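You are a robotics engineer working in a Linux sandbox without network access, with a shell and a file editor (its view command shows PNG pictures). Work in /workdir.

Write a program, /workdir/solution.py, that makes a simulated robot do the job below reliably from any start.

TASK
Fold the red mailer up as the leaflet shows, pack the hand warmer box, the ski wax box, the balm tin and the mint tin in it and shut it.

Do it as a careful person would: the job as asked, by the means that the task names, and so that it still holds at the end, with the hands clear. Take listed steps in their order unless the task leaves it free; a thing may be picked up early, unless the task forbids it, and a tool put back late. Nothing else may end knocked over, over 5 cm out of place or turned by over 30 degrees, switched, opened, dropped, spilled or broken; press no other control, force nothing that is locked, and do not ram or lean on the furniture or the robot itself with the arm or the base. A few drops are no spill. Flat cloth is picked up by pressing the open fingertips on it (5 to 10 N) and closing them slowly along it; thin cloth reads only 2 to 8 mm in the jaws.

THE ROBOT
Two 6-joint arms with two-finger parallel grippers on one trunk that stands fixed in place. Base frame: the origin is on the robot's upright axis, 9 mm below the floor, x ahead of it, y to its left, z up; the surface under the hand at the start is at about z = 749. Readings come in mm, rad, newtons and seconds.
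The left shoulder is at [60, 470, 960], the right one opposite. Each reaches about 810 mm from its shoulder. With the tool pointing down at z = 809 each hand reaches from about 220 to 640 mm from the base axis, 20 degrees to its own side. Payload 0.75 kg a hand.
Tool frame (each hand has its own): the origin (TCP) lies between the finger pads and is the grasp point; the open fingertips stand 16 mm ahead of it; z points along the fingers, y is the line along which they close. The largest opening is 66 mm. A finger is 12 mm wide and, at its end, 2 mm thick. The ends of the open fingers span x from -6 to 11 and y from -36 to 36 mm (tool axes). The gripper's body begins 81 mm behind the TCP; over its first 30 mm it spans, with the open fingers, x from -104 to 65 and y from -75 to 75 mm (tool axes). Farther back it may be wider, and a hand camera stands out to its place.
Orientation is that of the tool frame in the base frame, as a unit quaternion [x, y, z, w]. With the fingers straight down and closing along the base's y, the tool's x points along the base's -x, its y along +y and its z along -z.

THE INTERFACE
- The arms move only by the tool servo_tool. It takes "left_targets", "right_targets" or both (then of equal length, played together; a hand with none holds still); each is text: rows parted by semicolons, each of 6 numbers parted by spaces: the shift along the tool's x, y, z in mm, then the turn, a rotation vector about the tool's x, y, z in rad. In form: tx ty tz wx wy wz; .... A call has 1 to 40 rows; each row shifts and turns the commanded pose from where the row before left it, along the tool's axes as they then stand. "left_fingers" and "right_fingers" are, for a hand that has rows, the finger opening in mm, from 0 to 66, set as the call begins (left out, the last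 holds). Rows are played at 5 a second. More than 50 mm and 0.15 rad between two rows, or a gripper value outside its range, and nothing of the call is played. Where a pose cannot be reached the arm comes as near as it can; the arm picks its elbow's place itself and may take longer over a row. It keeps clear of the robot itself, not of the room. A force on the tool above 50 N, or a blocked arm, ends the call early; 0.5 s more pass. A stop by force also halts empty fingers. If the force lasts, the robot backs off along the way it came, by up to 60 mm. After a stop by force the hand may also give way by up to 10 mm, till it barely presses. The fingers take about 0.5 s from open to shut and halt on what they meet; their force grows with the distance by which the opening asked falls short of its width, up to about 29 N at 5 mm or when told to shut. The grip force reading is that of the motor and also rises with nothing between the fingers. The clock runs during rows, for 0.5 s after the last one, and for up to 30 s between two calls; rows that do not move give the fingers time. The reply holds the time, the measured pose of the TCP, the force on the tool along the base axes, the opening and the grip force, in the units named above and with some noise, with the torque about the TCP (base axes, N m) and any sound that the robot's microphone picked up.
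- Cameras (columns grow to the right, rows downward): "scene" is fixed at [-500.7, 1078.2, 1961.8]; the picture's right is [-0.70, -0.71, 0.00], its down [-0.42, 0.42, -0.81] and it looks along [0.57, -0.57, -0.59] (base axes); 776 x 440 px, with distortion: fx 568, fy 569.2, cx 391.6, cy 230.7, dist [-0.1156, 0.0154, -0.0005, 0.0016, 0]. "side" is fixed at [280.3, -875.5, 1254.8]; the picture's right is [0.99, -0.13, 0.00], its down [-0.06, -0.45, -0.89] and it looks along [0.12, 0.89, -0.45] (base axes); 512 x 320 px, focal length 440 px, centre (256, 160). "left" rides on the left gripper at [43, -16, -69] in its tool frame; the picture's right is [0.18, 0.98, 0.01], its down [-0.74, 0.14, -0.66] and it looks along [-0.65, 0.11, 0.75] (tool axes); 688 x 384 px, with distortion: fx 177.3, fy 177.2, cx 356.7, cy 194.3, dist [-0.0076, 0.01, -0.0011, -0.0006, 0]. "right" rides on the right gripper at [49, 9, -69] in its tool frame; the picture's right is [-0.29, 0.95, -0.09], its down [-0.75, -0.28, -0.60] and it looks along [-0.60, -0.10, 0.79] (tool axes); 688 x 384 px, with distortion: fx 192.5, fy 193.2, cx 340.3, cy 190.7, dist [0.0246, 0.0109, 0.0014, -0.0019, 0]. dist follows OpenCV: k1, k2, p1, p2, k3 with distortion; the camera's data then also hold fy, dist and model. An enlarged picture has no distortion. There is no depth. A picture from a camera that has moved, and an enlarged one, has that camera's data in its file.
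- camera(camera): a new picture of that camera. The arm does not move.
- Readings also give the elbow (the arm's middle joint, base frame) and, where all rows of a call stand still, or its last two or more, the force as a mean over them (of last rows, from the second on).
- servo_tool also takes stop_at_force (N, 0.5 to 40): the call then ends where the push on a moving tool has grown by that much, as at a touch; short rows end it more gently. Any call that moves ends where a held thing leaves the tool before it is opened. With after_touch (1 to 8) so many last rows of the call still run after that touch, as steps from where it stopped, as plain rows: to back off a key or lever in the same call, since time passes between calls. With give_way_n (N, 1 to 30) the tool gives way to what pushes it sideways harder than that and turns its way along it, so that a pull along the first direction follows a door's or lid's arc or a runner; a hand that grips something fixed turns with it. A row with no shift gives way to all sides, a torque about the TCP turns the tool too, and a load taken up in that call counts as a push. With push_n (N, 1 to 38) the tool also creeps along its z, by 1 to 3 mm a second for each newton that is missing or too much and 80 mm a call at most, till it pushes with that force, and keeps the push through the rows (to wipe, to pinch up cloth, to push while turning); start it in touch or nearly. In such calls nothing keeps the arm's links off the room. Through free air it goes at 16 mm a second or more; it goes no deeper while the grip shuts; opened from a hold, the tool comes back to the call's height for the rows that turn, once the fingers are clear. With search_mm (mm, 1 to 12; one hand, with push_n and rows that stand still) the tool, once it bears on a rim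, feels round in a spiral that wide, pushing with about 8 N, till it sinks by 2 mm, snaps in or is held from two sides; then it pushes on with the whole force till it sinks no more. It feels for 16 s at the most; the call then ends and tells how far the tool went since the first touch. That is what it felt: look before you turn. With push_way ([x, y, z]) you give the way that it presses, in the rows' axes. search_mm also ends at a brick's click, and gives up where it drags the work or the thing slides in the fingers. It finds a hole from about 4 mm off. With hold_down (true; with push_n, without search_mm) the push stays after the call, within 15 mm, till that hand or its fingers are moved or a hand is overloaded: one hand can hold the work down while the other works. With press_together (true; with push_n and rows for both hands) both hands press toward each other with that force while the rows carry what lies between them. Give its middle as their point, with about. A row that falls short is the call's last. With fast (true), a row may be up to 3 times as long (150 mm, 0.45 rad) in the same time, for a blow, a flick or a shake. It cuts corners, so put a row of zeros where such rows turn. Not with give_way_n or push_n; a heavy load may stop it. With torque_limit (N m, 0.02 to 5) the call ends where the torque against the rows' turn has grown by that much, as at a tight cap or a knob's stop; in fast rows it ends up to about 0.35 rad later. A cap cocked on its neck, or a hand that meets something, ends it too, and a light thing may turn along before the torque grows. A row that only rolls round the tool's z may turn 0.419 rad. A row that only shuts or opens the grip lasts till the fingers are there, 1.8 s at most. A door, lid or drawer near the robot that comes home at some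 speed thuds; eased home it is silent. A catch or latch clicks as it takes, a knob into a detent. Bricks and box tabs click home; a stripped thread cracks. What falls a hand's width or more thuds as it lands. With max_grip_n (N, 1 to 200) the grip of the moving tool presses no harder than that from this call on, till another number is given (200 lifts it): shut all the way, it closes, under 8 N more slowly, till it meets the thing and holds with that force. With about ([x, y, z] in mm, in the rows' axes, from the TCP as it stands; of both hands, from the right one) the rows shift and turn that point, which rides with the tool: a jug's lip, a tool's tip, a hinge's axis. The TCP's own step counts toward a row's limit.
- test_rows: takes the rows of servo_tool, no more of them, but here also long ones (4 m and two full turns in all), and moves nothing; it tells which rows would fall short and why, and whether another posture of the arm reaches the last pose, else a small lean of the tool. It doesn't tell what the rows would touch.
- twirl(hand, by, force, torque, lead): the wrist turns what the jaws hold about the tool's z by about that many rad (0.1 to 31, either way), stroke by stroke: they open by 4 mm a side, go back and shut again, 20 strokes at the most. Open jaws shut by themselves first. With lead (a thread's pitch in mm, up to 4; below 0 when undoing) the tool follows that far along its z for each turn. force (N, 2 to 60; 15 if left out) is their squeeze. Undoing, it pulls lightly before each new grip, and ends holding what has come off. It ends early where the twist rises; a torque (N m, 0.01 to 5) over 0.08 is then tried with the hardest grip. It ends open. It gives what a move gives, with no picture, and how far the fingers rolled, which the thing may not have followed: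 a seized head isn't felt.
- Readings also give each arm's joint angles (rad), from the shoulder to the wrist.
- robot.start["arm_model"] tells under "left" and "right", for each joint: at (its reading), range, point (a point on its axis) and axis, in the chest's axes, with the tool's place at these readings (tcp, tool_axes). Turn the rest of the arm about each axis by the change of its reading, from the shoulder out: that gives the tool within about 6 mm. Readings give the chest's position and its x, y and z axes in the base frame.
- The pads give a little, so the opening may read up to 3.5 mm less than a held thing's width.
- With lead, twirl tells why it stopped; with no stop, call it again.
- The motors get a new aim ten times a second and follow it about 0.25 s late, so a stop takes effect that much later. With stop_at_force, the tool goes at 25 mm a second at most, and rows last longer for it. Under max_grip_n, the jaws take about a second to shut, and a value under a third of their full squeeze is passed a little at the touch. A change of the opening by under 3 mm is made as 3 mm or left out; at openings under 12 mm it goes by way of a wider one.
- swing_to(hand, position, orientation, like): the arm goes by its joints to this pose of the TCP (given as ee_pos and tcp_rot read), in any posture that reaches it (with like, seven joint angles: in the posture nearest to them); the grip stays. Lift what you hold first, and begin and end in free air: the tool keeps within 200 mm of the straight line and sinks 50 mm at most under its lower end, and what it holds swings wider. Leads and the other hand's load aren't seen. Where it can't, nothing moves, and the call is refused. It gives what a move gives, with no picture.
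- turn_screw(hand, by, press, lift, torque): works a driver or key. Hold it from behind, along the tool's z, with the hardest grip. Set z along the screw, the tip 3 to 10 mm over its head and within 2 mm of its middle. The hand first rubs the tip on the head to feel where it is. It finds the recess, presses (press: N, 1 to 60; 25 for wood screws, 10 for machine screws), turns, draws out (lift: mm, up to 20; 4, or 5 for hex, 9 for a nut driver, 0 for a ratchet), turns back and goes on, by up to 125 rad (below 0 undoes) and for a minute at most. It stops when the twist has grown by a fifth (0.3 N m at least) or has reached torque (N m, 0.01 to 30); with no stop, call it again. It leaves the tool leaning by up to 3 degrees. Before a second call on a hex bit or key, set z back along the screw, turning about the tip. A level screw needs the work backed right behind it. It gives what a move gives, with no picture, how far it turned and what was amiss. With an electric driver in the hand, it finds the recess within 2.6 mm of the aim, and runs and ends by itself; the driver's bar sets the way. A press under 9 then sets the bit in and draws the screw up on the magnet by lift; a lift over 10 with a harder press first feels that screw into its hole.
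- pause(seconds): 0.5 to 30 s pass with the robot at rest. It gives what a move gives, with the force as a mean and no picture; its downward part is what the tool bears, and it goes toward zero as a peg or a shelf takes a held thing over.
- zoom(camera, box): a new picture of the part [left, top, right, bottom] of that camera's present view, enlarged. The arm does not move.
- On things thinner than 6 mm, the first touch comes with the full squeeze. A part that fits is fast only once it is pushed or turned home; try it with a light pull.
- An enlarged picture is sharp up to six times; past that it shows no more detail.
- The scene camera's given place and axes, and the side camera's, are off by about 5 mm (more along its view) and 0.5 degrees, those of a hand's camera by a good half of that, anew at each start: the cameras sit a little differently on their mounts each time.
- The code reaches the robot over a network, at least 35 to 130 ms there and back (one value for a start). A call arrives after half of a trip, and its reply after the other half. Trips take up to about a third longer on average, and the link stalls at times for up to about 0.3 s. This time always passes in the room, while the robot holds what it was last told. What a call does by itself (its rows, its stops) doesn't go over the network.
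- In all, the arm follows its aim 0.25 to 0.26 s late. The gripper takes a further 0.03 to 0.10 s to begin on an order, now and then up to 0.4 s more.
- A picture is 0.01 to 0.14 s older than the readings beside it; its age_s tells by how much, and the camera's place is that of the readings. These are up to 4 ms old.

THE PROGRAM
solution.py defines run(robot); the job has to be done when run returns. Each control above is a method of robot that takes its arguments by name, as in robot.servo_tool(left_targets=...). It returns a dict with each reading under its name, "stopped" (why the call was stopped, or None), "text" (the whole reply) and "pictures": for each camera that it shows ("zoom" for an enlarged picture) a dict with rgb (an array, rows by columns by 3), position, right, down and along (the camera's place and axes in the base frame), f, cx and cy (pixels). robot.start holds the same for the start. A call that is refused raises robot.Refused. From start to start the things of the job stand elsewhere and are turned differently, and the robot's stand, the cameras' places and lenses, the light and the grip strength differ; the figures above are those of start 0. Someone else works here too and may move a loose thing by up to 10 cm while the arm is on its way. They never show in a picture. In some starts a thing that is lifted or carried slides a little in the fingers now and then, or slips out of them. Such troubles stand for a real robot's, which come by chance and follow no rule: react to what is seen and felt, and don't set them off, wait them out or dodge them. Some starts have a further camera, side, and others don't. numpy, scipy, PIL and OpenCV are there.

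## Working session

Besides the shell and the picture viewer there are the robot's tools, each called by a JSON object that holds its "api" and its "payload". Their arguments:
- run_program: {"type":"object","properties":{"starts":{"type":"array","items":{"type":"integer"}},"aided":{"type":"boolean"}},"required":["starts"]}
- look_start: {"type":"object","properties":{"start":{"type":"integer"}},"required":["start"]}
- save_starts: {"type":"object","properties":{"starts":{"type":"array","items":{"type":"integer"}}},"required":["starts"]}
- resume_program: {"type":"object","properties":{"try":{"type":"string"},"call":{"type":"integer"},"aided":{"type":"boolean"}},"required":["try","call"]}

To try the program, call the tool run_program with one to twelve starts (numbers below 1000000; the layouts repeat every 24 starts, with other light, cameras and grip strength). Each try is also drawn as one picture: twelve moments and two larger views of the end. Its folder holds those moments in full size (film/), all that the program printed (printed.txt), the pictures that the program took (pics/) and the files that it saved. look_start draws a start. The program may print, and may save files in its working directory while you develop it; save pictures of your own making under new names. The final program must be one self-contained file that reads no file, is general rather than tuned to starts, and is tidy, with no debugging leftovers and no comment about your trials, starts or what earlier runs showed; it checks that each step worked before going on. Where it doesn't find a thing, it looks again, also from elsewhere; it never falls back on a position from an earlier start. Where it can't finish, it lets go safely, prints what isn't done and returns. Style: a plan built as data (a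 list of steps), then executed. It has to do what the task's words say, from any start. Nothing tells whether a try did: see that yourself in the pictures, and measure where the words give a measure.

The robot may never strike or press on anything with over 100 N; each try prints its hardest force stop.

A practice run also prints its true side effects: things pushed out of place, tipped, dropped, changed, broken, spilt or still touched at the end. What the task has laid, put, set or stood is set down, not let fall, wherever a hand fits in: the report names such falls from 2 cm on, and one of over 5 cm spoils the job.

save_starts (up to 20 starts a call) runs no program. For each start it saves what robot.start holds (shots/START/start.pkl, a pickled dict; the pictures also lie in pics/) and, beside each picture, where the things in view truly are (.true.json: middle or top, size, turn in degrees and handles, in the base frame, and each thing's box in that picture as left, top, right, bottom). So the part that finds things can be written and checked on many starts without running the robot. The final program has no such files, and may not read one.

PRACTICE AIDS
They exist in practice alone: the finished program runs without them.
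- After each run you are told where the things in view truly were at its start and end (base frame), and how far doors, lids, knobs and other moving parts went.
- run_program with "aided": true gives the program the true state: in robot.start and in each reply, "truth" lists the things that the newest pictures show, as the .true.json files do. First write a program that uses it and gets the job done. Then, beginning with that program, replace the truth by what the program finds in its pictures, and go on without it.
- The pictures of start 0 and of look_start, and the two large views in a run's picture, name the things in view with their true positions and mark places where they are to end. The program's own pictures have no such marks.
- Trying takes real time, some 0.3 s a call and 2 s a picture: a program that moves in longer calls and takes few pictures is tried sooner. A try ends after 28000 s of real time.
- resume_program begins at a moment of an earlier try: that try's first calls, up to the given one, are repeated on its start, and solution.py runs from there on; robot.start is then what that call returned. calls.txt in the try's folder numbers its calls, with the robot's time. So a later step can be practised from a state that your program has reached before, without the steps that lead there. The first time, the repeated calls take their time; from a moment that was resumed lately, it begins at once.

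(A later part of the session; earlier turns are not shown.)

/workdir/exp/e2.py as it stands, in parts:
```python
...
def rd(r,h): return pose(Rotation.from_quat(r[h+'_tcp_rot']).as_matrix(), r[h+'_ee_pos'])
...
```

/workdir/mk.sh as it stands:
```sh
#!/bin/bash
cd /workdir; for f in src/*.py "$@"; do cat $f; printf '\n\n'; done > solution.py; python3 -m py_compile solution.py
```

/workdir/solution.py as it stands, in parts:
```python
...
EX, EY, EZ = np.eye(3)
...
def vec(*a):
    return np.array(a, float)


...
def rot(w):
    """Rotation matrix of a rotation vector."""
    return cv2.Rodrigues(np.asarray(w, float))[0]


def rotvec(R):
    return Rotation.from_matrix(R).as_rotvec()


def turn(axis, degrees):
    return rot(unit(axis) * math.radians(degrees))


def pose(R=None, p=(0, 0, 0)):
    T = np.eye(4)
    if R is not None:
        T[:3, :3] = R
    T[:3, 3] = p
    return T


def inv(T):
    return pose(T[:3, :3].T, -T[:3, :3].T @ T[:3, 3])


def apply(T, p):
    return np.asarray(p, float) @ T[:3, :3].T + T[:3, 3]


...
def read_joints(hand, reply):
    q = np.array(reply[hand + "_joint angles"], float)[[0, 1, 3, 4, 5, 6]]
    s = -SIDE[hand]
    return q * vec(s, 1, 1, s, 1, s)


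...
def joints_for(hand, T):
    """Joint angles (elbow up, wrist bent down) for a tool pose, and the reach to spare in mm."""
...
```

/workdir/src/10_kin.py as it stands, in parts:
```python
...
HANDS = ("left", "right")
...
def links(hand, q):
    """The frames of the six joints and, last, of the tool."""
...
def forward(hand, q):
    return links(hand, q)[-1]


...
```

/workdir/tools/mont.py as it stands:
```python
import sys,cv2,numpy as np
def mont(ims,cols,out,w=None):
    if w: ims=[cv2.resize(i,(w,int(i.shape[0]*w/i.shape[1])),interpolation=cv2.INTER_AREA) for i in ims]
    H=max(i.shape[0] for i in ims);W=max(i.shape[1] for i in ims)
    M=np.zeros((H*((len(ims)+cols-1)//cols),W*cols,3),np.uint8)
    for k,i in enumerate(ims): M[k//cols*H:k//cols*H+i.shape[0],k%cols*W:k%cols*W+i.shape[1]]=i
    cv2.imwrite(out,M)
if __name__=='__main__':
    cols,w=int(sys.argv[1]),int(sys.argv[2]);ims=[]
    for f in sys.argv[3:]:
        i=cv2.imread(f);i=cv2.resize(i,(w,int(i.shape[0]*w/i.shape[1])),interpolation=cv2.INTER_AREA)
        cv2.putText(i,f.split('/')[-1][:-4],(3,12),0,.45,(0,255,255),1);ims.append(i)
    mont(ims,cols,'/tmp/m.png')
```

View /tmp/m.png

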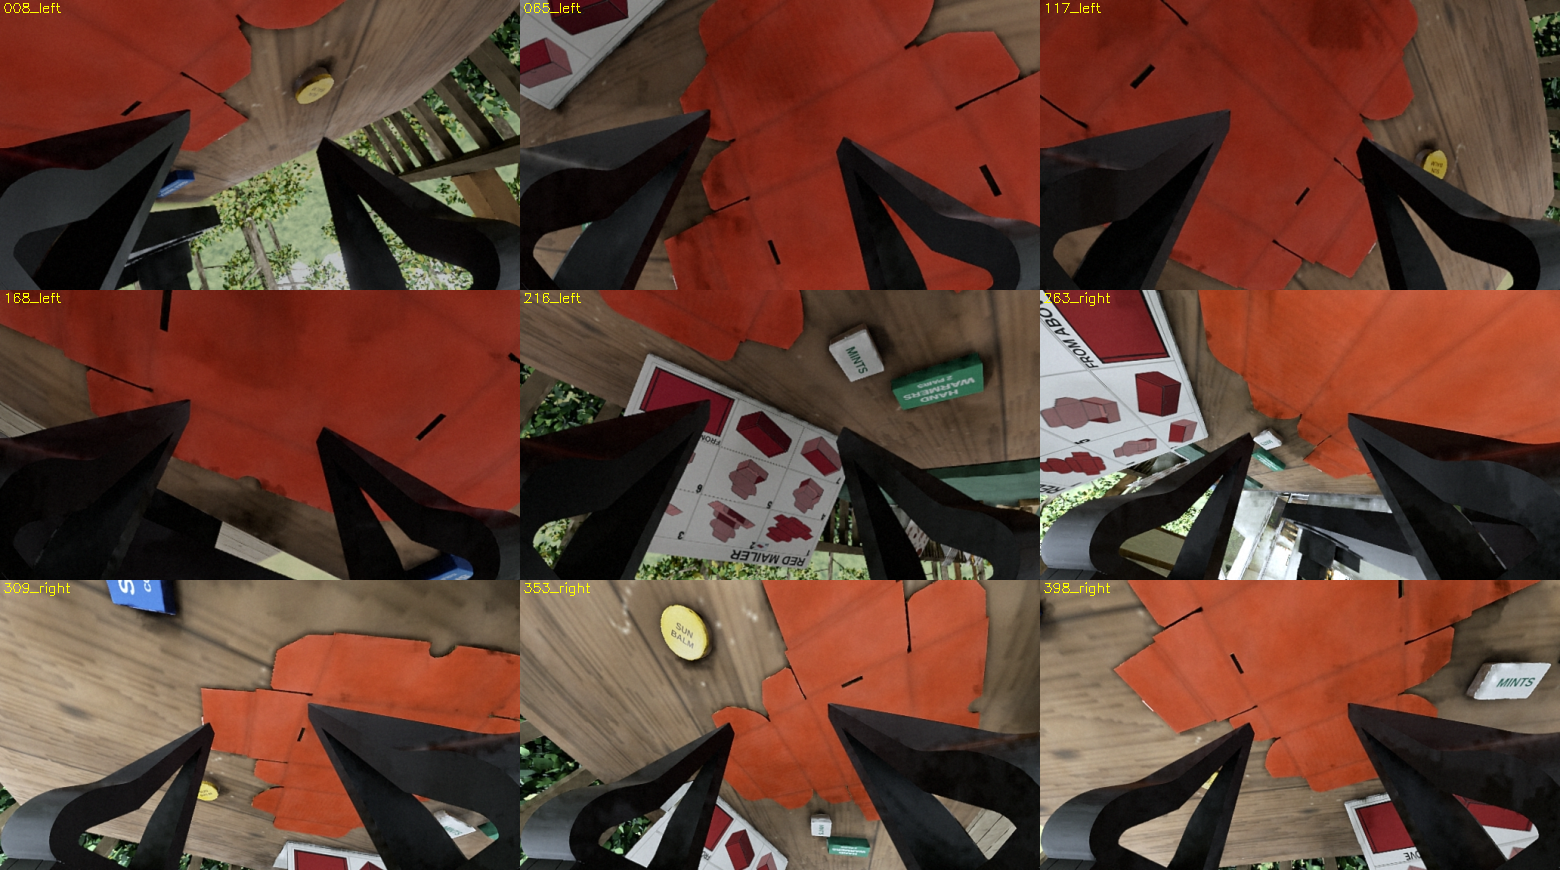

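View /tmp/f.png

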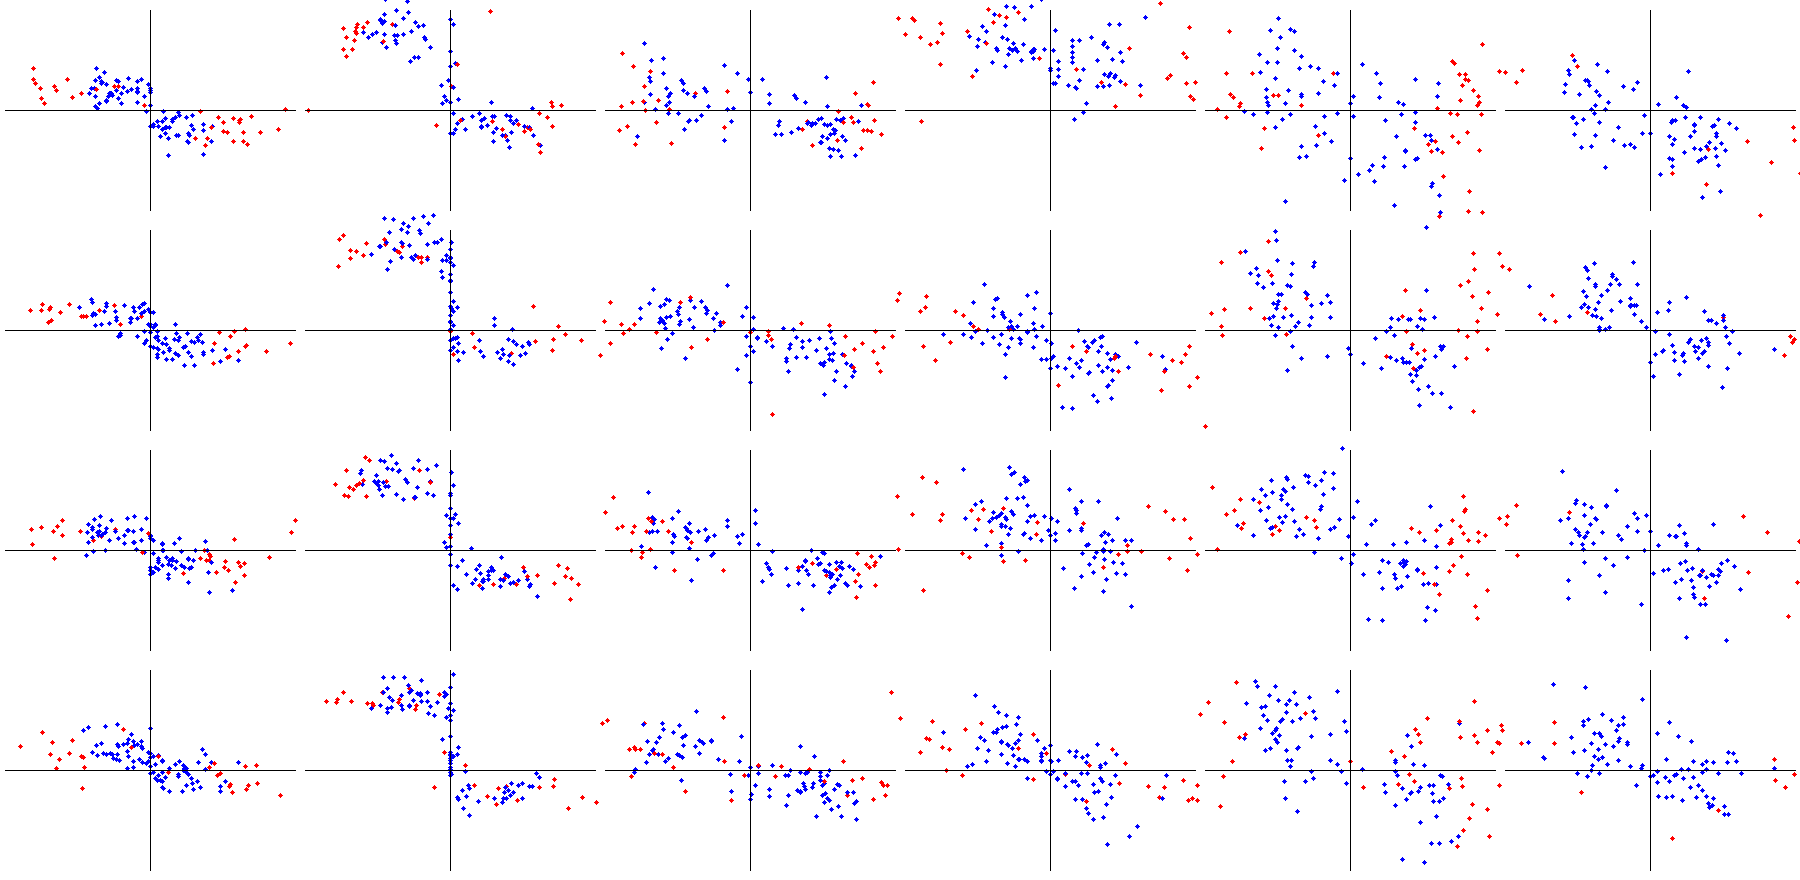

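```bash
cd /workdir; cat > src/20_model.py <<'E'
# ---------------------------------------------------------------- the mailer and the hands as shapes
# Mailer frame: origin on the table under the middle of the floor panel, x along the floor, y toward the lid.

CARD = 2.8


def mailer_panels():
    """name -> (parent, point on the crease, crease axis, outline on the flat blank)."""
    def both(half):
        return half + [(-x, y) for x, y in reversed(half)]

    ear = [(90, 54.3), (132.5, 54.3), (136.5, 58.5), (136.5, 91), (112, 105), (90, 106.5)]
    wing = [(82, 111.5), (90, 112.5), (98, 116.5), (106, 122), (116, 132), (125, 145), (130.7, 153), (130.7, 185),
            (82, 201.5)]
    panels = {
        "floor": (None, (0, 0), EX, both([(93.3, -51.5), (93.3, 51.5)])),
        "front": ("floor", (0, -51.5), -EX, both([(90, -108.7), (90, -51.5)])),
        "back": ("floor", (0, 51.5), EX, both([(90, 51.5), (90, 109.4)])),
        "lid": ("back", (0, 109.4), EX, both([(82, 109.4), (82, 208.5)])),
        "tuck": ("lid", (0, 208.5), EX, both([(77.3, 208.5), (77.3, 237), (75.5, 246), (70.5, 253), (63, 258),
                                              (54.5, 259.7)])),
    }
    for tag, s in (("+", 1), ("-", -1)):
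        for name, parent, x, outline in (
                ("outer", "floor", 93.3, [(93.3, -52.6), (151.3, -52.6), (151.3, 52.6), (93.3, 52.6)]),
                ("top", "outer" + tag, 151.3, [(151.3, -48.5), (158.1, -48.3), (158.1, 48.3), (151.3, 48.5)]),
                ("inner", "top" + tag, 158.1, [(158.1, -48.3), (213.2, -45.6), (213.2, 45.6), (158.1, 48.3)]),
                ("front ear", "front", 90, [(x, -y) for x, y in reversed(ear)]),
                ("back ear", "back", 90, ear),
                ("wing", "lid", 82, wing)):
            panels[name + tag] = (parent, (s * x, 0), -s * EY, [(s * u, v) for u, v in outline[::s]])
    return {name: (parent, vec(*at, CARD / 2), axis, np.array(outline, float))
            for name, (parent, at, axis, outline) in panels.items()}


PANELS = mailer_panels()
CREASES = [name for name in PANELS if name != "floor"]


def panel_poses(folds):
    """For crease angles in degrees: what carries each panel from the flat blank to its place."""
    poses = {"floor": np.eye(4)}
    for name in CREASES:
        parent, at, axis, _ = PANELS[name]
        R = rot(axis * math.radians(folds.get(name, 0.0)))
        poses[name] = poses[parent] @ pose(R, at - R @ at)
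    return poses


def inside_by(outline, points):
    """How far 2-D points lie inside a convex anticlockwise outline (below 0: outside)."""
    along = np.roll(outline, -1, 0) - outline
    inward = np.c_[-along[:, 1], along[:, 0]] / np.linalg.norm(along, axis=1)[:, None]
    return (points @ inward.T - (outline * inward).sum(1)).min(-1)


TIP = vec(2.5, 0, 15.5)


def block(xs, ys, zs):
    return np.array([(x, y, z) for x in xs for y in ys for z in zs], float)


def hand_hulls(opening):
    """Corner points of the convex pieces of a gripper, in the tool frame."""
    hulls = []
    for s in (1, -1):
        sections = ((0, 6, 0, 2), (56, 27, 2, 25), (66, 27, 3, 27), (97, 20, 4, 27))
        hulls.append(np.array([TIP + (w * half, s * (opening / 2 + y), -up)
                               for up, half, near, far in sections for w in (1, -1) for y in (near, far)]))
    return hulls + [block((-22, 26), (-75, 75), (-81, -108)), block((-30, 40), (-25, 25), (-100, -200)),
                    block((38, 66), (-28, 28), (-60, -92)), block((-106, -62), (-24, 24), (-88, -140))]
E
cat > /tmp/cal1.py <<'E'
import pickle,sys,glob
sys.path.insert(0,'/workdir')
from solution import *
from scipy.ndimage import map_coordinates
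from scipy.optimize import least_squares
def campose(c): 
    R=np.array([c['right'],c['down'],c['along']]).T;u,_,v=np.linalg.svd(R);return pose(u@v,c['position'])
def proj(c,P):
    z=np.maximum(P[...,2],1e-3);x=P[...,0]/z;y=P[...,1]/z
    k1,k2,p1,p2,k3=c.get('dist',[0]*5);r=np.minimum(x*x+y*y,9);g=1+k1*r+k2*r*r
    return np.stack([(x*g+2*p1*x*y+p2*(r+2*x*x))*c['f']+c['cx']-.5,(y*g+p1*(r+2*y*y)+2*p2*x*y)*c.get('fy',c['f'])+c['cy']-.5],-1)
pts=[];nrm=[]
for n,(par,at,ax,o) in PANELS.items():
    for a,b in zip(o,np.roll(o,-1,0)):
        L=np.linalg.norm(b-a);t=(b-a)/L;nn=vec(t[1],-t[0])
        for s in np.arange(2,L-1.9,3):
            p=a+t*s
            if max(inside_by(PANELS[m][3],np.array([p+nn*d for d in (1,3,6)])).max() for m in PANELS if m!=n)<-.5:
                pts.append([*p,CARD]);nrm.append([*nn,0])
pts=np.array(pts);nrm=np.array(nrm)
def fit(c,rgb,C,M,T,dbg=None):
    f=rgb.astype(np.float32)
    red=cv2.GaussianBlur(np.clip(f[...,0]-1.6*f[...,1],0,None),(0,0),.7)
    mask=np.zeros(red.shape,np.uint8)
    for h in hand_hulls(66)[:2]:
        h=np.vstack([h[:4]*(1-s)+h[4:8]*s for s in np.linspace(0,1.2,8)])
        P=apply(inv(C)@T,h);P=P[P[:,2]>3]
        cv2.fillConvexPoly(mask,cv2.convexHull(np.clip(proj(c,P),-3000,3000).astype(np.int32)),1)
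    mask=cv2.dilate(mask,np.ones((19,19),np.uint8))
    X=inv(C)@M;X0=X.copy();x=np.zeros(6)
    for rng in (35,30,25,20,14,10,7,5,4,3,3):
        P=apply(X,pts);uv=proj(c,P);tan=proj(c,apply(X,pts+.5*np.cross(EZ,nrm)))-uv;out=proj(c,apply(X,pts+.5*nrm))-uv
        n=np.c_[tan[:,1],-tan[:,0]];n/=np.linalg.norm(n,axis=1)[:,None]+1e-9;n*=np.sign((n*out).sum(1))[:,None]
        ok=(P[:,2]>20)&(uv[:,0]>4)&(uv[:,0]<red.shape[1]-5)&(uv[:,1]>4)&(uv[:,1]<red.shape[0]-5)&(np.hypot(P[:,0],P[:,1])<2.4*P[:,2])
        i=np.where(ok)[0];s=np.arange(-rng,rng+.01,.5)
        S=uv[i,None]+s[None,:,None]*n[i,None]
        V=map_coordinates(red,[S[...,1],S[...,0]],order=1,mode='nearest');K=map_coordinates(mask,[S[...,1],S[...,0]],order=0,mode='nearest')
        G=(V[:,:-2]-V[:,2:])*(K[:,1:-1]==0);k=np.clip(G.argmax(1),1,G.shape[1]-2);a=np.arange(len(i))
        g0,g1,g2=G[a,k-1],G[a,k],G[a,k+1]
        d=s[k+1]+.5*np.clip((g2-g0)/(2*(2*g1-g0-g2)+1e-6),-1,1)
        good=(g1>5)&(g0>0)&(g2>0);i=i[good];d=d[good]
        if len(i)<20: return None
        J=np.stack([((proj(c,apply(pose(rot(e[3:]*1e-4),e[:3]*1e-2),P[i]))-uv[i])*n[i]).sum(1) for e in np.eye(6)],1)/vec(1e-2,1e-2,1e-2,1e-4,1e-4,1e-4)
        dx=np.zeros(6);Pr=np.diag(1/vec(12,12,12,.07,.07,.07)**2)
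        for it in range(6):
            w=1/(1+((d-J@dx)/(rng/6))**2)/(rng/2)**2
            H=J.T@(J*w[:,None])+Pr
            dx=np.linalg.solve(H,J.T@(w*d)-Pr@x)
        X=pose(rot(dx[3:]),dx[:3])@X;D=X@inv(X0);x=np.r_[D[:3,3],rotvec(D[:3,:3])]
    res=d-J@dx
    if dbg is not None:
        im=rgb[...,::-1].copy();im[mask>0]//=2
        for u in proj(c,apply(X0,pts))[ok]: cv2.circle(im,tuple(np.clip(u,-999,999).astype(int)),1,(255,255,0),-1)
        for u in uv[i]: cv2.circle(im,tuple(np.round(u).astype(int)),1,(0,255,0),-1)
        dbg.append(im)
    inl=np.abs(res)<1
    return M@inv(X),np.median(np.abs(res)),inl.sum(),np.sqrt(np.diag(np.linalg.inv(H))),(pts[i][inl],(uv[i]+d[:,None]*n[i])[inl],n[i][inl])
if __name__=='__main__':
  from tools.mont import mont
  for s in (10,14):
    m,data,pics,st=pickle.load(open(f'runs/008_start{s}/cal.pkl','rb'))
    files=[f for f in sorted(glob.glob(f'runs/008_start{s}/pics/*.png')) if '/000_' not in f]
    M=pose(turn(EZ,m['yaw']),(*m['centre'][:2],m['centre'][2]-1.4))
    dbg=[];out=[]
    for f,(k,c) in zip(files,pics):
        h,qs,r=data[k];T=rd(r,h);C=campose(c)
        o=fit(c,cv2.imread(f)[...,::-1],C,M,T,dbg)
        if o is None: continue
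        Tt=o[0]@inv(C)@T
        out.append((h,k,c,o))
        if len(out)%12==0: print(h[0],np.round(apply(Tt,TIP)-apply(T,TIP),1),np.round(np.degrees(rotvec(Tt[:3,:3]@T[:3,:3].T)),1),round(o[1],2),o[2],np.round(o[3][:3],1),np.round(np.degrees(joints_for(h,Tt)[0]-read_joints(h,r)),1),np.round((inv(T)@C)[:3,3],1))
    pickle.dump(out,open(f'/tmp/fit{s}.pkl','wb'))
  mont(dbg[::20],3,'/tmp/m.png',560)
E
./mk.sh exp/e2.py; python3 /tmp/cal1.py
```

```text
l [ -6.5  -6.9 -13.7] [ 4.6 -4.5  2. ] 0.25 153 [0.5 0.6 0.2] [-2.9 -2.6  5.2  5.5 -6.5 -3.4] [ 51.7 -15.  -69.7]
l [ -0.1  -4.  -10.2] [ 3.3 -5.7  0.1] 0.28 119 [0.6 0.7 0.2] [-2.8 -0.8  1.9  5.2 -5.  -4.6] [ 51.5 -15.9 -69.7]
l [-19.9 -22.2  15.3] [-3.4 -0.6 -3.9] 0.37 83 [7.1 5.4 2.7] [-1.7 -0.6 -0.6 -0.5 -3.1  0.8] [ 51.5 -15.2 -69.4]
l [ -2.9  -4.  -14.3] [ 4.6 -4.6  0.4] 0.12 73 [1.3 1.  0.8] [-2.9 -0.5  1.1  5.1 -4.5 -4.4] [ 51.6 -15.3 -69.4]
r [ 3.2 -6.4 -7.3] [ 2.8  1.4 -5.6] 0.19 123 [1.2 1.6 0.5] [-0.6 -0.4  2.3 -0.3 -2.2  6.4] [ 55.9  17.5 -73.4]
r [ 1.3  7.5 -2.4] [ 1.5  2.5 -5.9] 0.15 162 [2.8 2.4 0.9] [ 0.3  0.9 -1.   0.9 -1.2  6.4] [ 55.4  17.3 -73.4]
r [-5.6 -3.1 -8.3] [ 0.4  0.5 -6.3] 0.15 127 [3.4 4.6 0.7] [ 0.3 -1.   3.6  0.4 -3.   6.5] [ 55.6  16.7 -73.5]
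r [ 4.9 -6.8 -9.3] [ 3.5  1.7 -4.6] 0.22 253 [0.5 0.5 0.2] [-0.8 -1.6  4.8 -0.5 -3.5  7. ] [ 55.9  17.1 -73.7]
r [ 3.5  3.4 -8. ] [ 2.8 -1.2 -5.5] 0.3 154 [0.5 0.4 0.2] [-0.4  1.4 -1.3  0.4 -0.7  6. ] [ 55.3  17.3 -73.8]
l [-1.4 -5.3  3.6] [-0.9 -1.  -1. ] 0.26 210 [1.1 0.9 0.3] [-0.5 -0.4  0.4  0.8 -1.2 -0.2] [ 55.2 -17.3 -74.1]
l [-3.3 -2.8 -0.4] [ 0.3 -1.6 -0.3] 0.16 130 [2.4 3.1 1.4] [-0.9 -0.7  0.9  1.2 -1.4 -0.4] [ 55.1 -17.3 -74. ]
l [-3.2 -4.   1.1] [-0.3 -1.6 -0.5] 0.17 221 [1.4 0.8 0.4] [-1.  -0.6  1.1  1.3 -2.  -1. ] [ 55.2 -16.9 -74.4]
l [-1.7 -2.8  0.3] [-0.2 -1.6 -0.5] 0.23 303 [0.8 1.  0.4] [-0.7 -0.6  1.2  0.7 -2.1 -0.3] [ 55.6 -17.3 -74.1]
l [-2.3 -8.1  2.1] [-0.3 -1.3 -0.8] 0.16 122 [2.  1.2 1. ] [-0.9  0.2 -0.5  1.2 -0.4 -0.8] [ 55.  -17.4 -74.2]
r [ 2.6 -2.1  2.4] [ 0.2 -1.2  0.3] 0.18 162 [2.1 2.2 1. ] [-0.2 -0.9  1.5 -0.1 -1.4 -1. ] [ 54.    8.  -70.4]
r [-2.   4.5  1.7] [ 0.2 -0.6  0.5] 0.22 205 [0.6 0.8 0.4] [ 0.6  0.3 -1.  -0.6  0.2  0.2] [ 53.9   8.  -70.1]
r [-4.  -0.1  1.7] [-0.1 -0.7  0.5] 0.19 180 [0.8 0.5 0.5] [ 0.6 -0.8  1.2 -0.8 -0.6  0.6] [ 53.7   8.2 -70.4]
r [-1.2  2.6  2.3] [ 0.4 -1.5  0.2] 0.17 156 [1.7 1.3 0.5] [ 0.5 -1.   1.  -0.2 -1.3 -0.4] [ 54.1   7.9 -70.2]
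```

View /tmp/m.png

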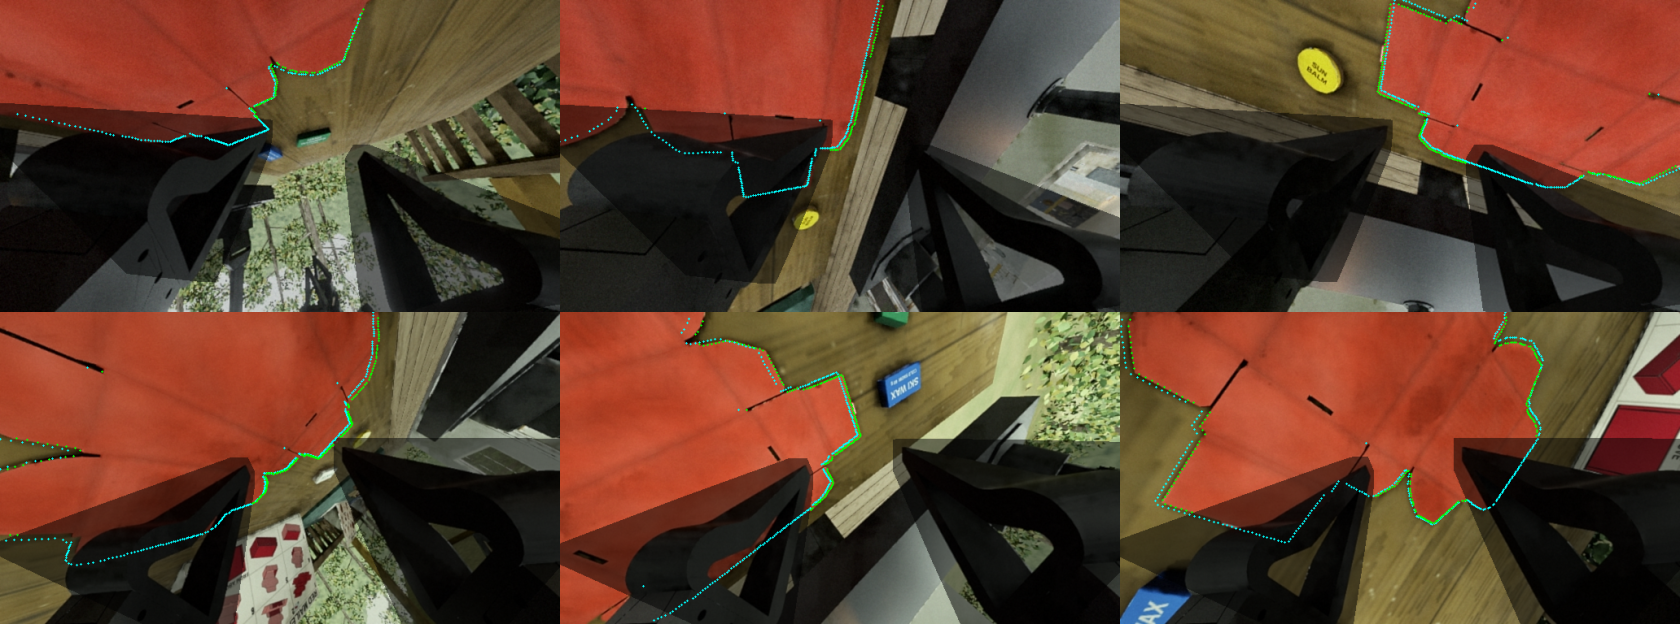

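```bash
cd /workdir; cp /tmp/cal1.py tools/cal1.py; cat > tools/cal2.py <<'E'
import sys
sys.path.insert(0,'/workdir');sys.path.insert(0,'/workdir/tools')
from cal1 import *
np.set_printoptions(precision=2,suppress=True,linewidth=200)
def tw(x): return pose(rot(np.radians(x[3:6])),x[:3])
def grav(h,q):
    L=links(h,q);ms=[(1,(10,0,200),.8),(2,(0,0,105),.32),(3,(0,0,51),.41),(4,(0,0,46),.115),(5,(-10,0,115),.6)]
    t=np.zeros(6)
    for k,p,m in ms:
        P=apply(L[k],p)
        for j in range(k+1):
            ax=L[j][:3,:3]@(EZ,EY,EY,EZ,EY,EZ)[j];t[j]+=ax@np.cross(P-L[j][:3,3],-EZ*9.81*m)/1000
    return t
for s in (10,14):
  m,data,pics,st=pickle.load(open(f'runs/008_start{s}/cal.pkl','rb'))
  M=pose(turn(EZ,m['yaw']),(*m['centre'][:2],m['centre'][2]-1.4))
  for h in HANDS:
    obs=[]
    for hh,k,c,o in pickle.load(open(f'/tmp/fit{s}.pkl','rb')):
        if hh==h and o[2]>90 and o[1]<.32 and o[3][:3].max()<3:
            r=data[k][2];q=read_joints(h,r);qp=read_joints(h,data[k-1][2])
            obs.append(dict(c=c,C=campose(c),T=forward(h,q),q=q,e=o[4],Ct=o[0],sd=o[3],g=grav(h,q),dirn=np.tanh((q-qp)/.004)))
    ms=[inv(o['T'])@o['C'] for o in obs]
    Mo=pose(Rotation.from_matrix([a[:3,:3] for a in ms]).mean().as_matrix(),np.mean([a[:3,3] for a in ms],0))
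    for o in obs: o['q2']=joints_for(h,o['C']@inv(Mo))[0]
    print(s,h,len(obs),'q2-q',np.degrees(np.std([o['q2']-o['q'] for o in obs],0)))
    def cam(x,o):
        S=pose(p=M[:3,3])
        return S@tw(x[12:18])@inv(S)@forward(h,o['q2']+np.radians(x[6:12]+x[18:24]*o['g']+x[24:30]*o['dirn']+x[30:36]*np.tanh(o['g']/.03)))@tw(x[:6])@Mo
    for name,idx in (('tool',[*range(6),12,13,14,17]),('tool+q',[*range(11),12,13,14,17]),('+flex',[*range(11),12,13,14,17,19,20,21,22]),('+dir',[*range(11),12,13,14,17,19,20,21,22,*range(24,30)]),('+lash',[*range(11),12,13,14,17,19,20,21,22,33,34,35])):
        sig=np.r_[[10]*6,[3]*6,[.5]*6,[3]*18]
        def f(y):
            x=np.zeros(36);x[idx]=y
            return np.concatenate([((proj(o['c'],apply(inv(cam(x,o))@M,o['e'][0][::3]))-o['e'][1][::3])*o['e'][2][::3]).sum(1) for o in obs]+[y/sig[idx]])
        r=least_squares(f,np.zeros(len(idx)));r=least_squares(f,r.x,loss='soft_l1',f_scale=.5)
        x=np.zeros(36);x[idx]=r.x
        e=np.array([apply(cam(x,o)@inv(Mo),TIP)-apply(o['Ct']@inv(Mo),TIP) for o in obs if o['sd'][:3].max()<1.0])
        print('  ',name,'px %.2f'%np.median(np.abs(r.fun)),'tip rms',np.sqrt((e**2).mean(0)),r.x)
E
python3 tools/cal2.py
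```

```text
10 left 30 q2-q [0.04 0.05 0.09 0.05 0.09 0.09]
   tool px 7.43 tip rms [18.25  4.38  5.57] [ -5.41   3.06 -15.66  -0.02   1.57  -2.57  11.15 -12.69 -14.32  -1.89]
   tool+q px 0.36 tip rms [0.74 0.31 0.64] [ 0.04  0.87 -0.62 -0.04 -0.03 -3.96 -3.09  0.31 -0.18  5.32 -3.73 -0.33  3.98 -0.23  1.12]
   +flex px 0.35 tip rms [0.74 0.34 0.61] [ 0.03  0.84 -0.26 -0.04 -0.02 -3.99 -3.04  0.06 -0.18  5.31 -3.73 -0.33  3.27 -0.62  1.05  0.01  0.06  0.19 -0.08]
   +dir px 0.33 tip rms [0.62 0.37 0.54] [ 0.03  0.78 -0.08 -0.03 -0.02 -3.99 -3.09  0.2  -0.36  5.32 -3.75 -0.33  3.86 -0.42  1.07 -0.01  0.1   0.21 -0.1  -0.02  0.   -0.02 -0.01 -0.02 -0.03]
   +lash px 0.34 tip rms [0.7  0.35 0.58] [ 0.01  0.88 -0.14 -0.03 -0.02 -3.97 -3.05  0.09 -0.26  5.3  -3.73 -0.33  3.36 -0.62  1.06  0.    0.09  0.29  0.21 -0.02 -0.05  0.03]
10 right 49 q2-q [0.04 0.05 0.09 0.05 0.09 0.06]
   tool px 1.06 tip rms [0.39 2.19 0.94] [-4.52 -5.05  4.75  0.25 -0.25  5.52 -0.02  1.98 -2.27 -0.83]
   tool+q px 0.36 tip rms [0.51 0.56 0.48] [-4.81 -5.04  6.54  0.25 -0.02  5.42 -0.2  -0.03  0.23  0.7  -0.76 -0.31 -1.72  0.13 -0.57]
   +flex px 0.35 tip rms [0.5  0.51 0.37] [-4.76 -5.08  5.33  0.23 -0.    5.4  -0.25 -0.64  0.35  0.71 -0.74 -0.29 -0.92 -2.92 -0.53  0.04  0.05 -0.33 -0.35]
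   +dir px 0.35 tip rms [0.49 0.5  0.37] [-4.76 -5.09  5.24  0.23 -0.    5.41 -0.25 -0.64  0.33  0.71 -0.73 -0.29 -0.94 -3.08 -0.53  0.03  0.05 -0.33 -0.36 -0.   -0.   -0.01 -0.   -0.02  0.02]
   +lash px 0.35 tip rms [0.5  0.52 0.37] [-4.75 -5.07  5.16  0.23  0.    5.42 -0.26 -0.66  0.37  0.73 -0.74 -0.29 -0.95 -3.11 -0.51  0.04  0.04 -0.35 -0.42 -0.01  0.01 -0.15]
14 left 55 q2-q [0.04 0.05 0.09 0.08 0.09 0.07]
   tool px 1.29 tip rms [5.09 2.02 1.87] [-0.87  0.09 -5.6   0.44  0.26 -0.37  2.36 -5.57 -2.68 -1.  ]
   tool+q px 0.28 tip rms [0.38 0.58 0.42] [-1.55 -1.34 -0.86 -0.12  0.3  -0.39 -0.87  0.12 -0.31  1.06 -0.9  -0.27  1.4  -0.18  0.24]
   +flex px 0.27 tip rms [0.38 0.56 0.35] [-1.57 -1.37 -0.72 -0.13  0.31 -0.39 -0.85  0.18 -0.57  1.06 -0.91 -0.26  1.19 -0.19  0.22 -0.01  0.1   0.08 -0.19]
   +dir px 0.27 tip rms [0.39 0.54 0.33] [-1.56 -1.39 -0.77 -0.13  0.31 -0.39 -0.85  0.17 -0.56  1.05 -0.91 -0.26  1.19 -0.27  0.22 -0.01  0.1   0.06 -0.19 -0.   -0.01 -0.01 -0.01 -0.01 -0.01]
   +lash px 0.26 tip rms [0.38 0.56 0.33] [-1.57 -1.35 -0.87 -0.13  0.31 -0.39 -0.86  0.21 -0.57  1.07 -0.9  -0.27  1.31 -0.3   0.23 -0.01  0.09  0.05 -0.2  -0.    0.   -0.11]
14 right 56 q2-q [0.04 0.06 0.12 0.09 0.09 0.1 ]
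   tool px 0.72 tip rms [2.12 0.71 0.59] [ 3.44 -1.8  -4.4   0.08 -0.22 -0.9   1.12  2.03 -1.82 -0.36]
   tool+q px 0.37 tip rms [0.9  0.47 0.58] [ 2.88 -1.63 -3.3   0.13  0.02 -0.84  0.28  0.08 -0.18 -0.37 -0.37 -0.26 -0.77 -0.83 -0.63]
   +flex px 0.35 tip rms [0.79 0.37 0.55] [ 2.73 -1.58 -3.68  0.15  0.07 -0.83  0.24 -0.94  0.2  -0.38 -0.4  -0.02  0.01 -3.74 -0.59  0.07  0.02 -0.23 -0.08]
   +dir px 0.34 tip rms [0.79 0.36 0.55] [ 2.73 -1.57 -3.58  0.16  0.07 -0.83  0.24 -0.95  0.23 -0.38 -0.4  -0.02  0.01 -3.7  -0.59  0.07  0.01 -0.21 -0.06 -0.   -0.   -0.01  0.01 -0.    0.  ]
   +lash px 0.33 tip rms [0.77 0.38 0.55] [ 2.76 -1.5  -4.    0.17  0.08 -0.8   0.25 -0.8   0.06 -0.37 -0.42 -0.14 -0.17 -3.72 -0.58  0.06  0.04 -0.15 -0.21 -0.05  0.01 -0.16]
```

```bash
cd /workdir
cat > /tmp/t.py <<'E'
import sys
sys.path.insert(0,'/workdir');sys.path.insert(0,'/workdir/tools')
from cal1 import *
from mont import mont
def tw(x): return pose(rot(np.radians(x[3:6])),x[:3])
X={(10,'left'):[0.04,0.87,-0.62,-0.04,-0.03,-3.96],(10,'right'):[-4.81,-5.04,6.0,0.25,-0.02,5.42],(14,'left'):[-1.55,-1.34,-0.86,-0.12,0.3,-0.39],(14,'right'):[2.88,-1.63,-3.3,0.13,0.02,-0.84]}
ims=[]
for (s,h),x in X.items():
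    m,data,pics,st=pickle.load(open(f'runs/008_start{s}/cal.pkl','rb'))
    files=[f for f in sorted(glob.glob(f'runs/008_start{s}/pics/*.png')) if '/000_' not in f]
    L=[(f,k,c) for f,(k,c) in zip(files,pics) if data[k][0]==h]
    im=np.mean([cv2.imread(f) for f,k,c in L],0);im=np.clip(im*1.8,0,255).astype(np.uint8)
    f,k,c=L[3];Mo=inv(forward(h,read_joints(h,data[k][2])))@campose(c)
    im=cv2.resize(im,None,fx=3,fy=3,interpolation=cv2.INTER_CUBIC)
    for Mm,col in ((Mo,(0,255,255)),(inv(tw([0,0,0,0,0,x[5]]))@tw(x)@Mo,(0,255,0))):
        for hull in hand_hulls(66)[:2]:
            uv=(proj(c,apply(inv(Mm),hull[:4]))+.5)*3-.5
            cv2.polylines(im,[np.round(uv[[0,1,3,2]]).astype(np.int32)],True,col,1)
    ims.append(im[330:660,650:1500])
mont(ims,2,'/tmp/m.png')
E
python3 /tmp/t.py
```

```text
(no output)
```

View /tmp/m.png

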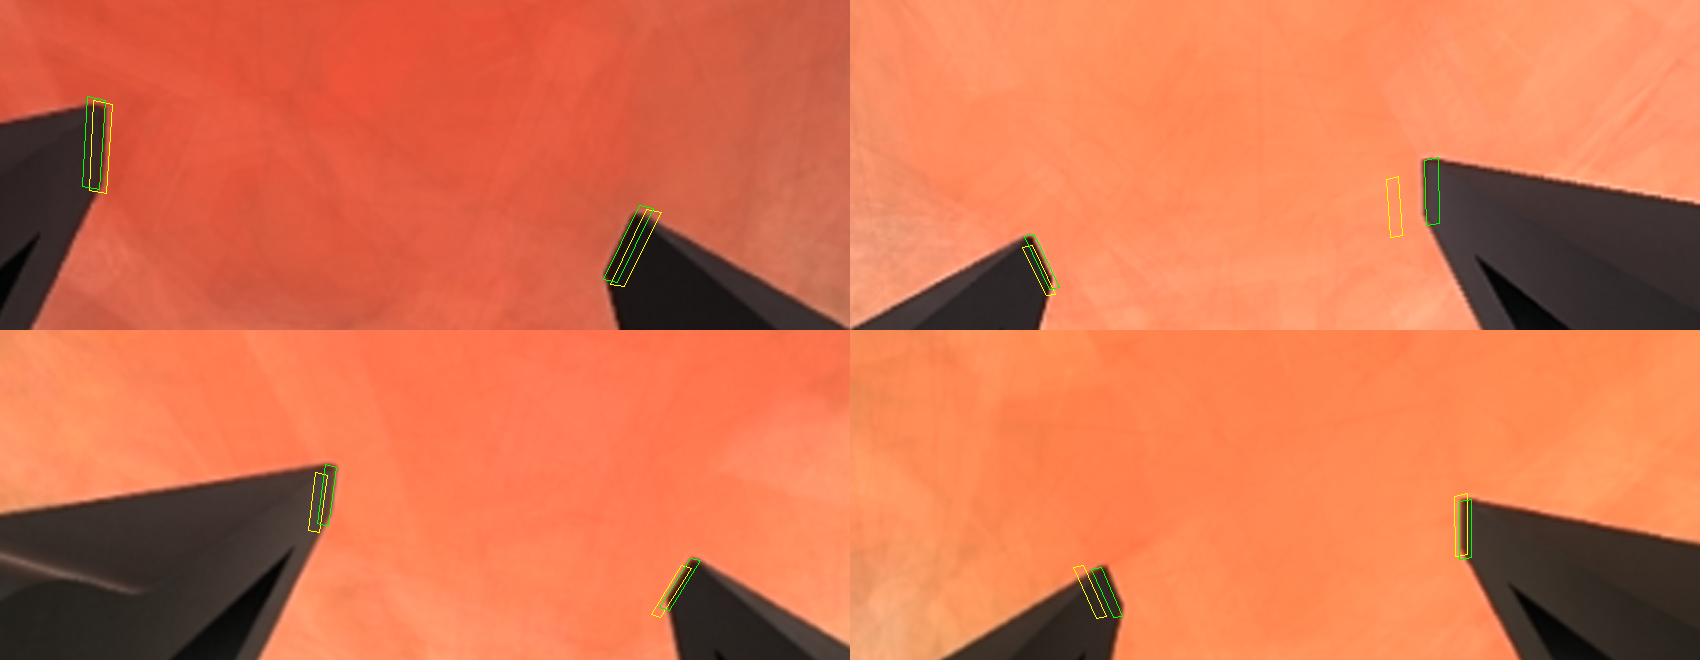

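```bash
cd /workdir; cat > /tmp/f2.py <<'E'
import sys
sys.path.insert(0,'/workdir');sys.path.insert(0,'/workdir/tools')
from cal1 import *
np.set_printoptions(precision=2,suppress=True,linewidth=200)
AX=(EZ,EY,EY,EZ,EY,EZ)
def grav(h,q):
    L=links(h,q);ms=[(1,(10,0,200),.8),(2,(0,0,105),.32),(3,(0,0,51),.41),(4,(0,0,46),.115),(5,(-10,0,115),.6)]
    t=np.zeros(6)
    for k,p,m in ms:
        P=apply(L[k],p)
        for j in range(k+1):
            ax=L[j][:3,:3]@AX[j];t[j]+=ax@np.cross(P-L[j][:3,3],-EZ*9.81*m)/1000
    return t
for s in (10,14):
  m,data,pics,st=pickle.load(open(f'runs/008_start{s}/cal.pkl','rb'))
  for h in HANDS:
    D=[d for d in data if d[0]==h];T0=rd(st,h)
    Q=np.array([read_joints(h,d[2]) for d in D]);C=[forward(h,d[1][-1]) for d in D];G=np.array([grav(h,q) for q in Q])
    tau=[]
    for q,d in zip(Q,D):
        L=links(h,q);F=np.array(d[2][h+'_force']);N=np.array(d[2][h+'_ft_torque'])
        tau.append([(L[j][:3,:3]@AX[j])@(N+np.cross(L[6][:3,3]-L[j][:3,3],F)/1000) for j in range(6)])
    tau=np.array(tau)
    def err(x):
        X=T0@pose(rot(x[3:]),x[:3])@inv(T0);return np.degrees(Q-np.array([joints_for(h,X@c)[0] for c in C]))
    dq=np.degrees(np.diff(Q,axis=0,prepend=Q[:1]));slow=np.array([len(d[1])<9 for d in D])
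    def f(x,pr=False):
        E=err(np.r_[0,0,0,x]);out=[]
        for j in range(6):
            t=''
            for sg in (-1,1):
                i=slow&(dq[:,j]*sg>.25);A=np.c_[np.ones(i.sum()),G[i,j]-(0,6,2.5,0,0,0)[j]]
                c=np.linalg.solve(A.T@A+np.diag([0,.01]),A.T@E[i,j]);r=E[i,j]-A@c;out.append(r);t+=' %s sd %.2f'%(c,r.std())
            A=np.c_[E[:,j],np.ones(len(E))];c=np.linalg.lstsq(A,tau[:,j],rcond=None)[0]
            if pr: print('  j',j,t,' K Nm/deg',c,'sd %.2f'%(tau[:,j]-A@c).std())
        return np.concatenate(out)
    r=least_squares(f,np.zeros(3));print(s,h,np.degrees(r.x),np.degrees(rotvec(T0[:3,:3].T@np.diag([-1.,1,-1]))),np.degrees(rotvec(T0[:3,:3].T@np.array(st['arm_model'][h]['tool_axes']).T)));f(r.x,True)
E
python3 /tmp/f2.py
```

```text
10 left [ 0.05 -0.4  -0.05] [ 0.34 -0.57  0.  ] [-0.05  0.02 -0.01]
  j 0  [0.23 0.  ] sd 0.09 [-0.17  0.  ] sd 0.10  K Nm/deg [0.89 0.05] sd 0.77
  j 1  [1.2  0.48] sd 0.27 [-0.75  0.19] sd 0.27  K Nm/deg [-0.14  0.38] sd 0.76
  j 2  [0.1 0.1] sd 0.53 [-0.49  0.02] sd 0.46  K Nm/deg [2.35 0.18] sd 1.75
  j 3  [0.42 0.23] sd 0.19 [0.11 0.25] sd 0.20  K Nm/deg [-0.04  0.01] sd 0.17
  j 4  [0.51 0.31] sd 0.33 [0.02 0.05] sd 0.39  K Nm/deg [-1.03  0.11] sd 1.72
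  j 5  [ 0.19 -0.09] sd 0.28 [-0.17 -0.96] sd 0.23  K Nm/deg [0.01 0.  ] sd 0.03
10 right [-0.28  0.01  0.23] [-0.46 -0.57  0.11] [-0.01  0.02  0.06]
  j 0  [0.18 0.  ] sd 0.11 [-0.12  0.  ] sd 0.10  K Nm/deg [ 1.1  -0.17] sd 0.64
  j 1  [1.54 0.38] sd 0.22 [-0.85  0.19] sd 0.19  K Nm/deg [-0.1   0.41] sd 0.87
  j 2  [0.3 0.2] sd 0.36 [-0.51 -0.02] sd 0.38  K Nm/deg [ 2.98 -0.16] sd 1.63
  j 3  [-0.17  0.31] sd 0.17 [-0.54  0.35] sd 0.17  K Nm/deg [-0.08 -0.02] sd 0.17
  j 4  [0.4  0.51] sd 0.28 [-0.17  0.11] sd 0.23  K Nm/deg [-1.47 -0.11] sd 1.73
  j 5  [0.22 0.45] sd 0.19 [-0.24  0.97] sd 0.18  K Nm/deg [0. 0.] sd 0.02
14 left [ 0.1  -0.03 -0.08] [ 0.46 -0.46  0.  ] [-0.03  0.07  0.02]
  j 0  [0.15 0.  ] sd 0.10 [-0.14  0.  ] sd 0.12  K Nm/deg [0.76 0.04] sd 0.69
  j 1  [1.37 0.3 ] sd 0.17 [-1.    0.22] sd 0.28  K Nm/deg [-0.19  0.4 ] sd 0.71
  j 2  [ 0.69 -0.47] sd 0.35 [-0.42 -0.16] sd 0.31  K Nm/deg [3.07 0.12] sd 1.50
  j 3  [0.4  0.18] sd 0.21 [ 0.05 -0.15] sd 0.25  K Nm/deg [-0.02  0.04] sd 0.19
  j 4  [0.51 0.49] sd 0.21 [-0.1   0.58] sd 0.26  K Nm/deg [-1.47  0.19] sd 1.70
  j 5  [0.2  0.74] sd 0.28 [-0.18  3.2 ] sd 0.25  K Nm/deg [ 0.01 -0.  ] sd 0.02
14 right [-0.05 -0.04  0.11] [-0.57 -0.34  0.11] [ 0.02  0.02 -0.02]
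  j 0  [0.24 0.  ] sd 0.11 [-0.02  0.  ] sd 0.11  K Nm/deg [ 1.16 -0.13] sd 0.67
  j 1  [1.38 0.28] sd 0.19 [-0.94  0.24] sd 0.29  K Nm/deg [-0.28  0.52] sd 0.91
  j 2  [ 0.53 -0.04] sd 0.41 [-0.67  0.3 ] sd 0.37  K Nm/deg [ 3.   -0.15] sd 1.70
  j 3  [0.28 0.42] sd 0.17 [-0.1   0.43] sd 0.23  K Nm/deg [-0.03  0.  ] sd 0.16
  j 4  [0.45 0.09] sd 0.30 [-0.16  0.02] sd 0.32  K Nm/deg [-1.62  0.03] sd 1.68
  j 5  [0.18 2.92] sd 0.21 [-0.16  2.29] sd 0.21  K Nm/deg [ 0.01 -0.  ] sd 0.03
```

```bash
cd /workdir; cat > /tmp/f3.py <<'E'
import sys
sys.path.insert(0,'/workdir');sys.path.insert(0,'/workdir/tools')
from cal1 import *
np.set_printoptions(precision=1,suppress=True,linewidth=200)
m,data,pics,st=pickle.load(open(f'runs/008_start14/cal.pkl','rb'))
h='right';D=[d for d in data if d[0]==h];qp=None
for d in D[20:44]:
    q=read_joints(h,d[2]);C=forward(h,d[1][-1]);T=rd(d[2],h)
    if qp is not None: print('%2d'%len(d[1]),int(joints_for(h,C)[1]),np.degrees(q-qp).round(1),' '.join('%5.2f'%x for x in np.degrees(q-d[1][-1])),T[:3,3]-C[:3,3])
    qp=q
E
python3 /tmp/f3.py; sed -n 5,7p runs/008_start14/calls.txt | cut -c1-300
```

```text
24 36 [  -4.2   -4.3    3.3   20.     2.3 -128.2]  0.13  1.95  0.01 -0.18 -0.14  0.27 [ -3.3  -2.  -22. ]
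 6 34 [-2.7 -1.  -0.3  1.9  5.5 -3.2]  0.24  1.71  0.83 -0.15 -0.92 -0.00 [ -4.3  -1.8 -23.7]
 5 39 [ 1.  -0.2  1.7  3.5 -4.4 -1.5] -0.05  1.83 -0.01 -0.28  0.51  0.23 [ -2.3  -3.9 -20.6]
 5 34 [-0.8  0.  -2.1 -3.  -0.1  1.7]  0.27 -0.07  0.65  0.37 -0.13 -0.17 [-3.9  0.5 -3.1]
23 76 [ 10.8 -11.7  18.4 -61.4  17.8  51.7]  0.03  1.71 -0.22  0.52 -0.09 -0.05 [ -2.    0.1 -15.7]
 3 88 [-0.3 -2.2  4.7 -2.9 -5.4  1. ]  0.23  1.60 -0.17  0.64  0.39 -0.05 [ -4.5   0.1 -15.5]
 7 102 [-1.3 -3.2  4.7  1.5  1.4 -0.5]  0.10  1.55 -0.27 -0.03 -0.22 -0.15 [ -1.    1.1 -13.4]
 9 63 [  1.5   6.4 -14.1   2.4   5.4  -1.8]  0.02 -0.42  0.18 -0.09  0.05  0.06 [-1.  -0.5  2.7]
34 95 [ -6.7   0.5  11.3  58.    4.  157.1]  0.16  0.11 -0.64 -0.16  0.41 -0.09 [0.2 2.1 1.3]
 5 80 [-2.6  3.  -4.2  2.4  2.2 -3.1]  0.14 -0.72  0.62  0.03 -0.06  0.04 [-2.2  0.2  3.7]
 8 97 [ 4.7 -1.1  5.1 -1.2 -3.8  3.3] -0.21  1.88 -0.65  0.52  0.57 -0.38 [ -1.8  -2.  -12.1]
 5 96 [-1.  -0.2  0.3 -1.2 -3.6  0.6]  0.25  0.77 -0.08  0.10  0.10  0.10 [-3.2 -0.9 -6.2]
 8 87 [  8.5  -6.2  -2.4 -15.1  -0.3  26.9]  0.08  1.54  0.74  0.38 -0.01  0.02 [ -5.3  -4.5 -17.1]
 2 93 [ 0.  -1.1  0.7  2.7 -2.7 -0.2]  0.41  1.87 -0.66 -0.48  0.65  0.71 [ -2.8  -0.9 -13.4]
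11 95 [-4.  -1.4  1.2 -4.4  3.3 -4.5]  0.02  1.52  0.08  0.47 -0.04 -0.22 [ -3.1  -1.3 -13.6]
 9 97 [ 2.9  0.3  0.8  2.2 -2.6  1.8]  0.15 -0.73  0.12 -0.22  0.22  0.29 [-0.3 -0.1  5.5]
39 43 [  -0.6   14.3  -22.5  -12.6    5.9 -223.5]  0.22 -0.24 -0.16  0.20  0.52  0.33 [-2.2  1.3  3. ]
 7 26 [-1.3  1.  -8.2  2.6  8.7 -2.2]  0.25 -0.79  1.15 -0.12 -0.73  0.13 [-2.2  0.5  2. ]
 3 28 [ 1.6  0.3 -0.6 -2.3  2.6  2.6] -0.04  0.57 -0.55  0.28 -0.18 -0.20 [ 0.7  1.7 -2.4]
 8 54 [  1.4  -1.7  13.9  -4.1 -14.8   1. ]  0.03  1.94 -0.55  0.30  0.32  0.33 [ -2.6  -2.4 -16.9]
10 32 [ -1.    1.5 -10.6  -1.2  42.1 -10.7]  0.40 -0.67  0.40  0.22 -0.40  0.48 [-2.5  2.4  3.4]
 4 38 [-2.   0.   2.9  0.1 -3.2 -2.4]  0.43  0.30 -0.10  0.09  0.09  0.36 [-3.4  1.8 -1.9]
10 38 [ 4.3 -0.3 -0.2  0.5  2.8  4.4] -0.06  1.89 -0.15 -0.05  0.13 -0.40 [ -0.7  -2.6 -14.6]
5 14.9 s servo_tool
6 16.5 s servo_tool
7 16.7 s camera
```

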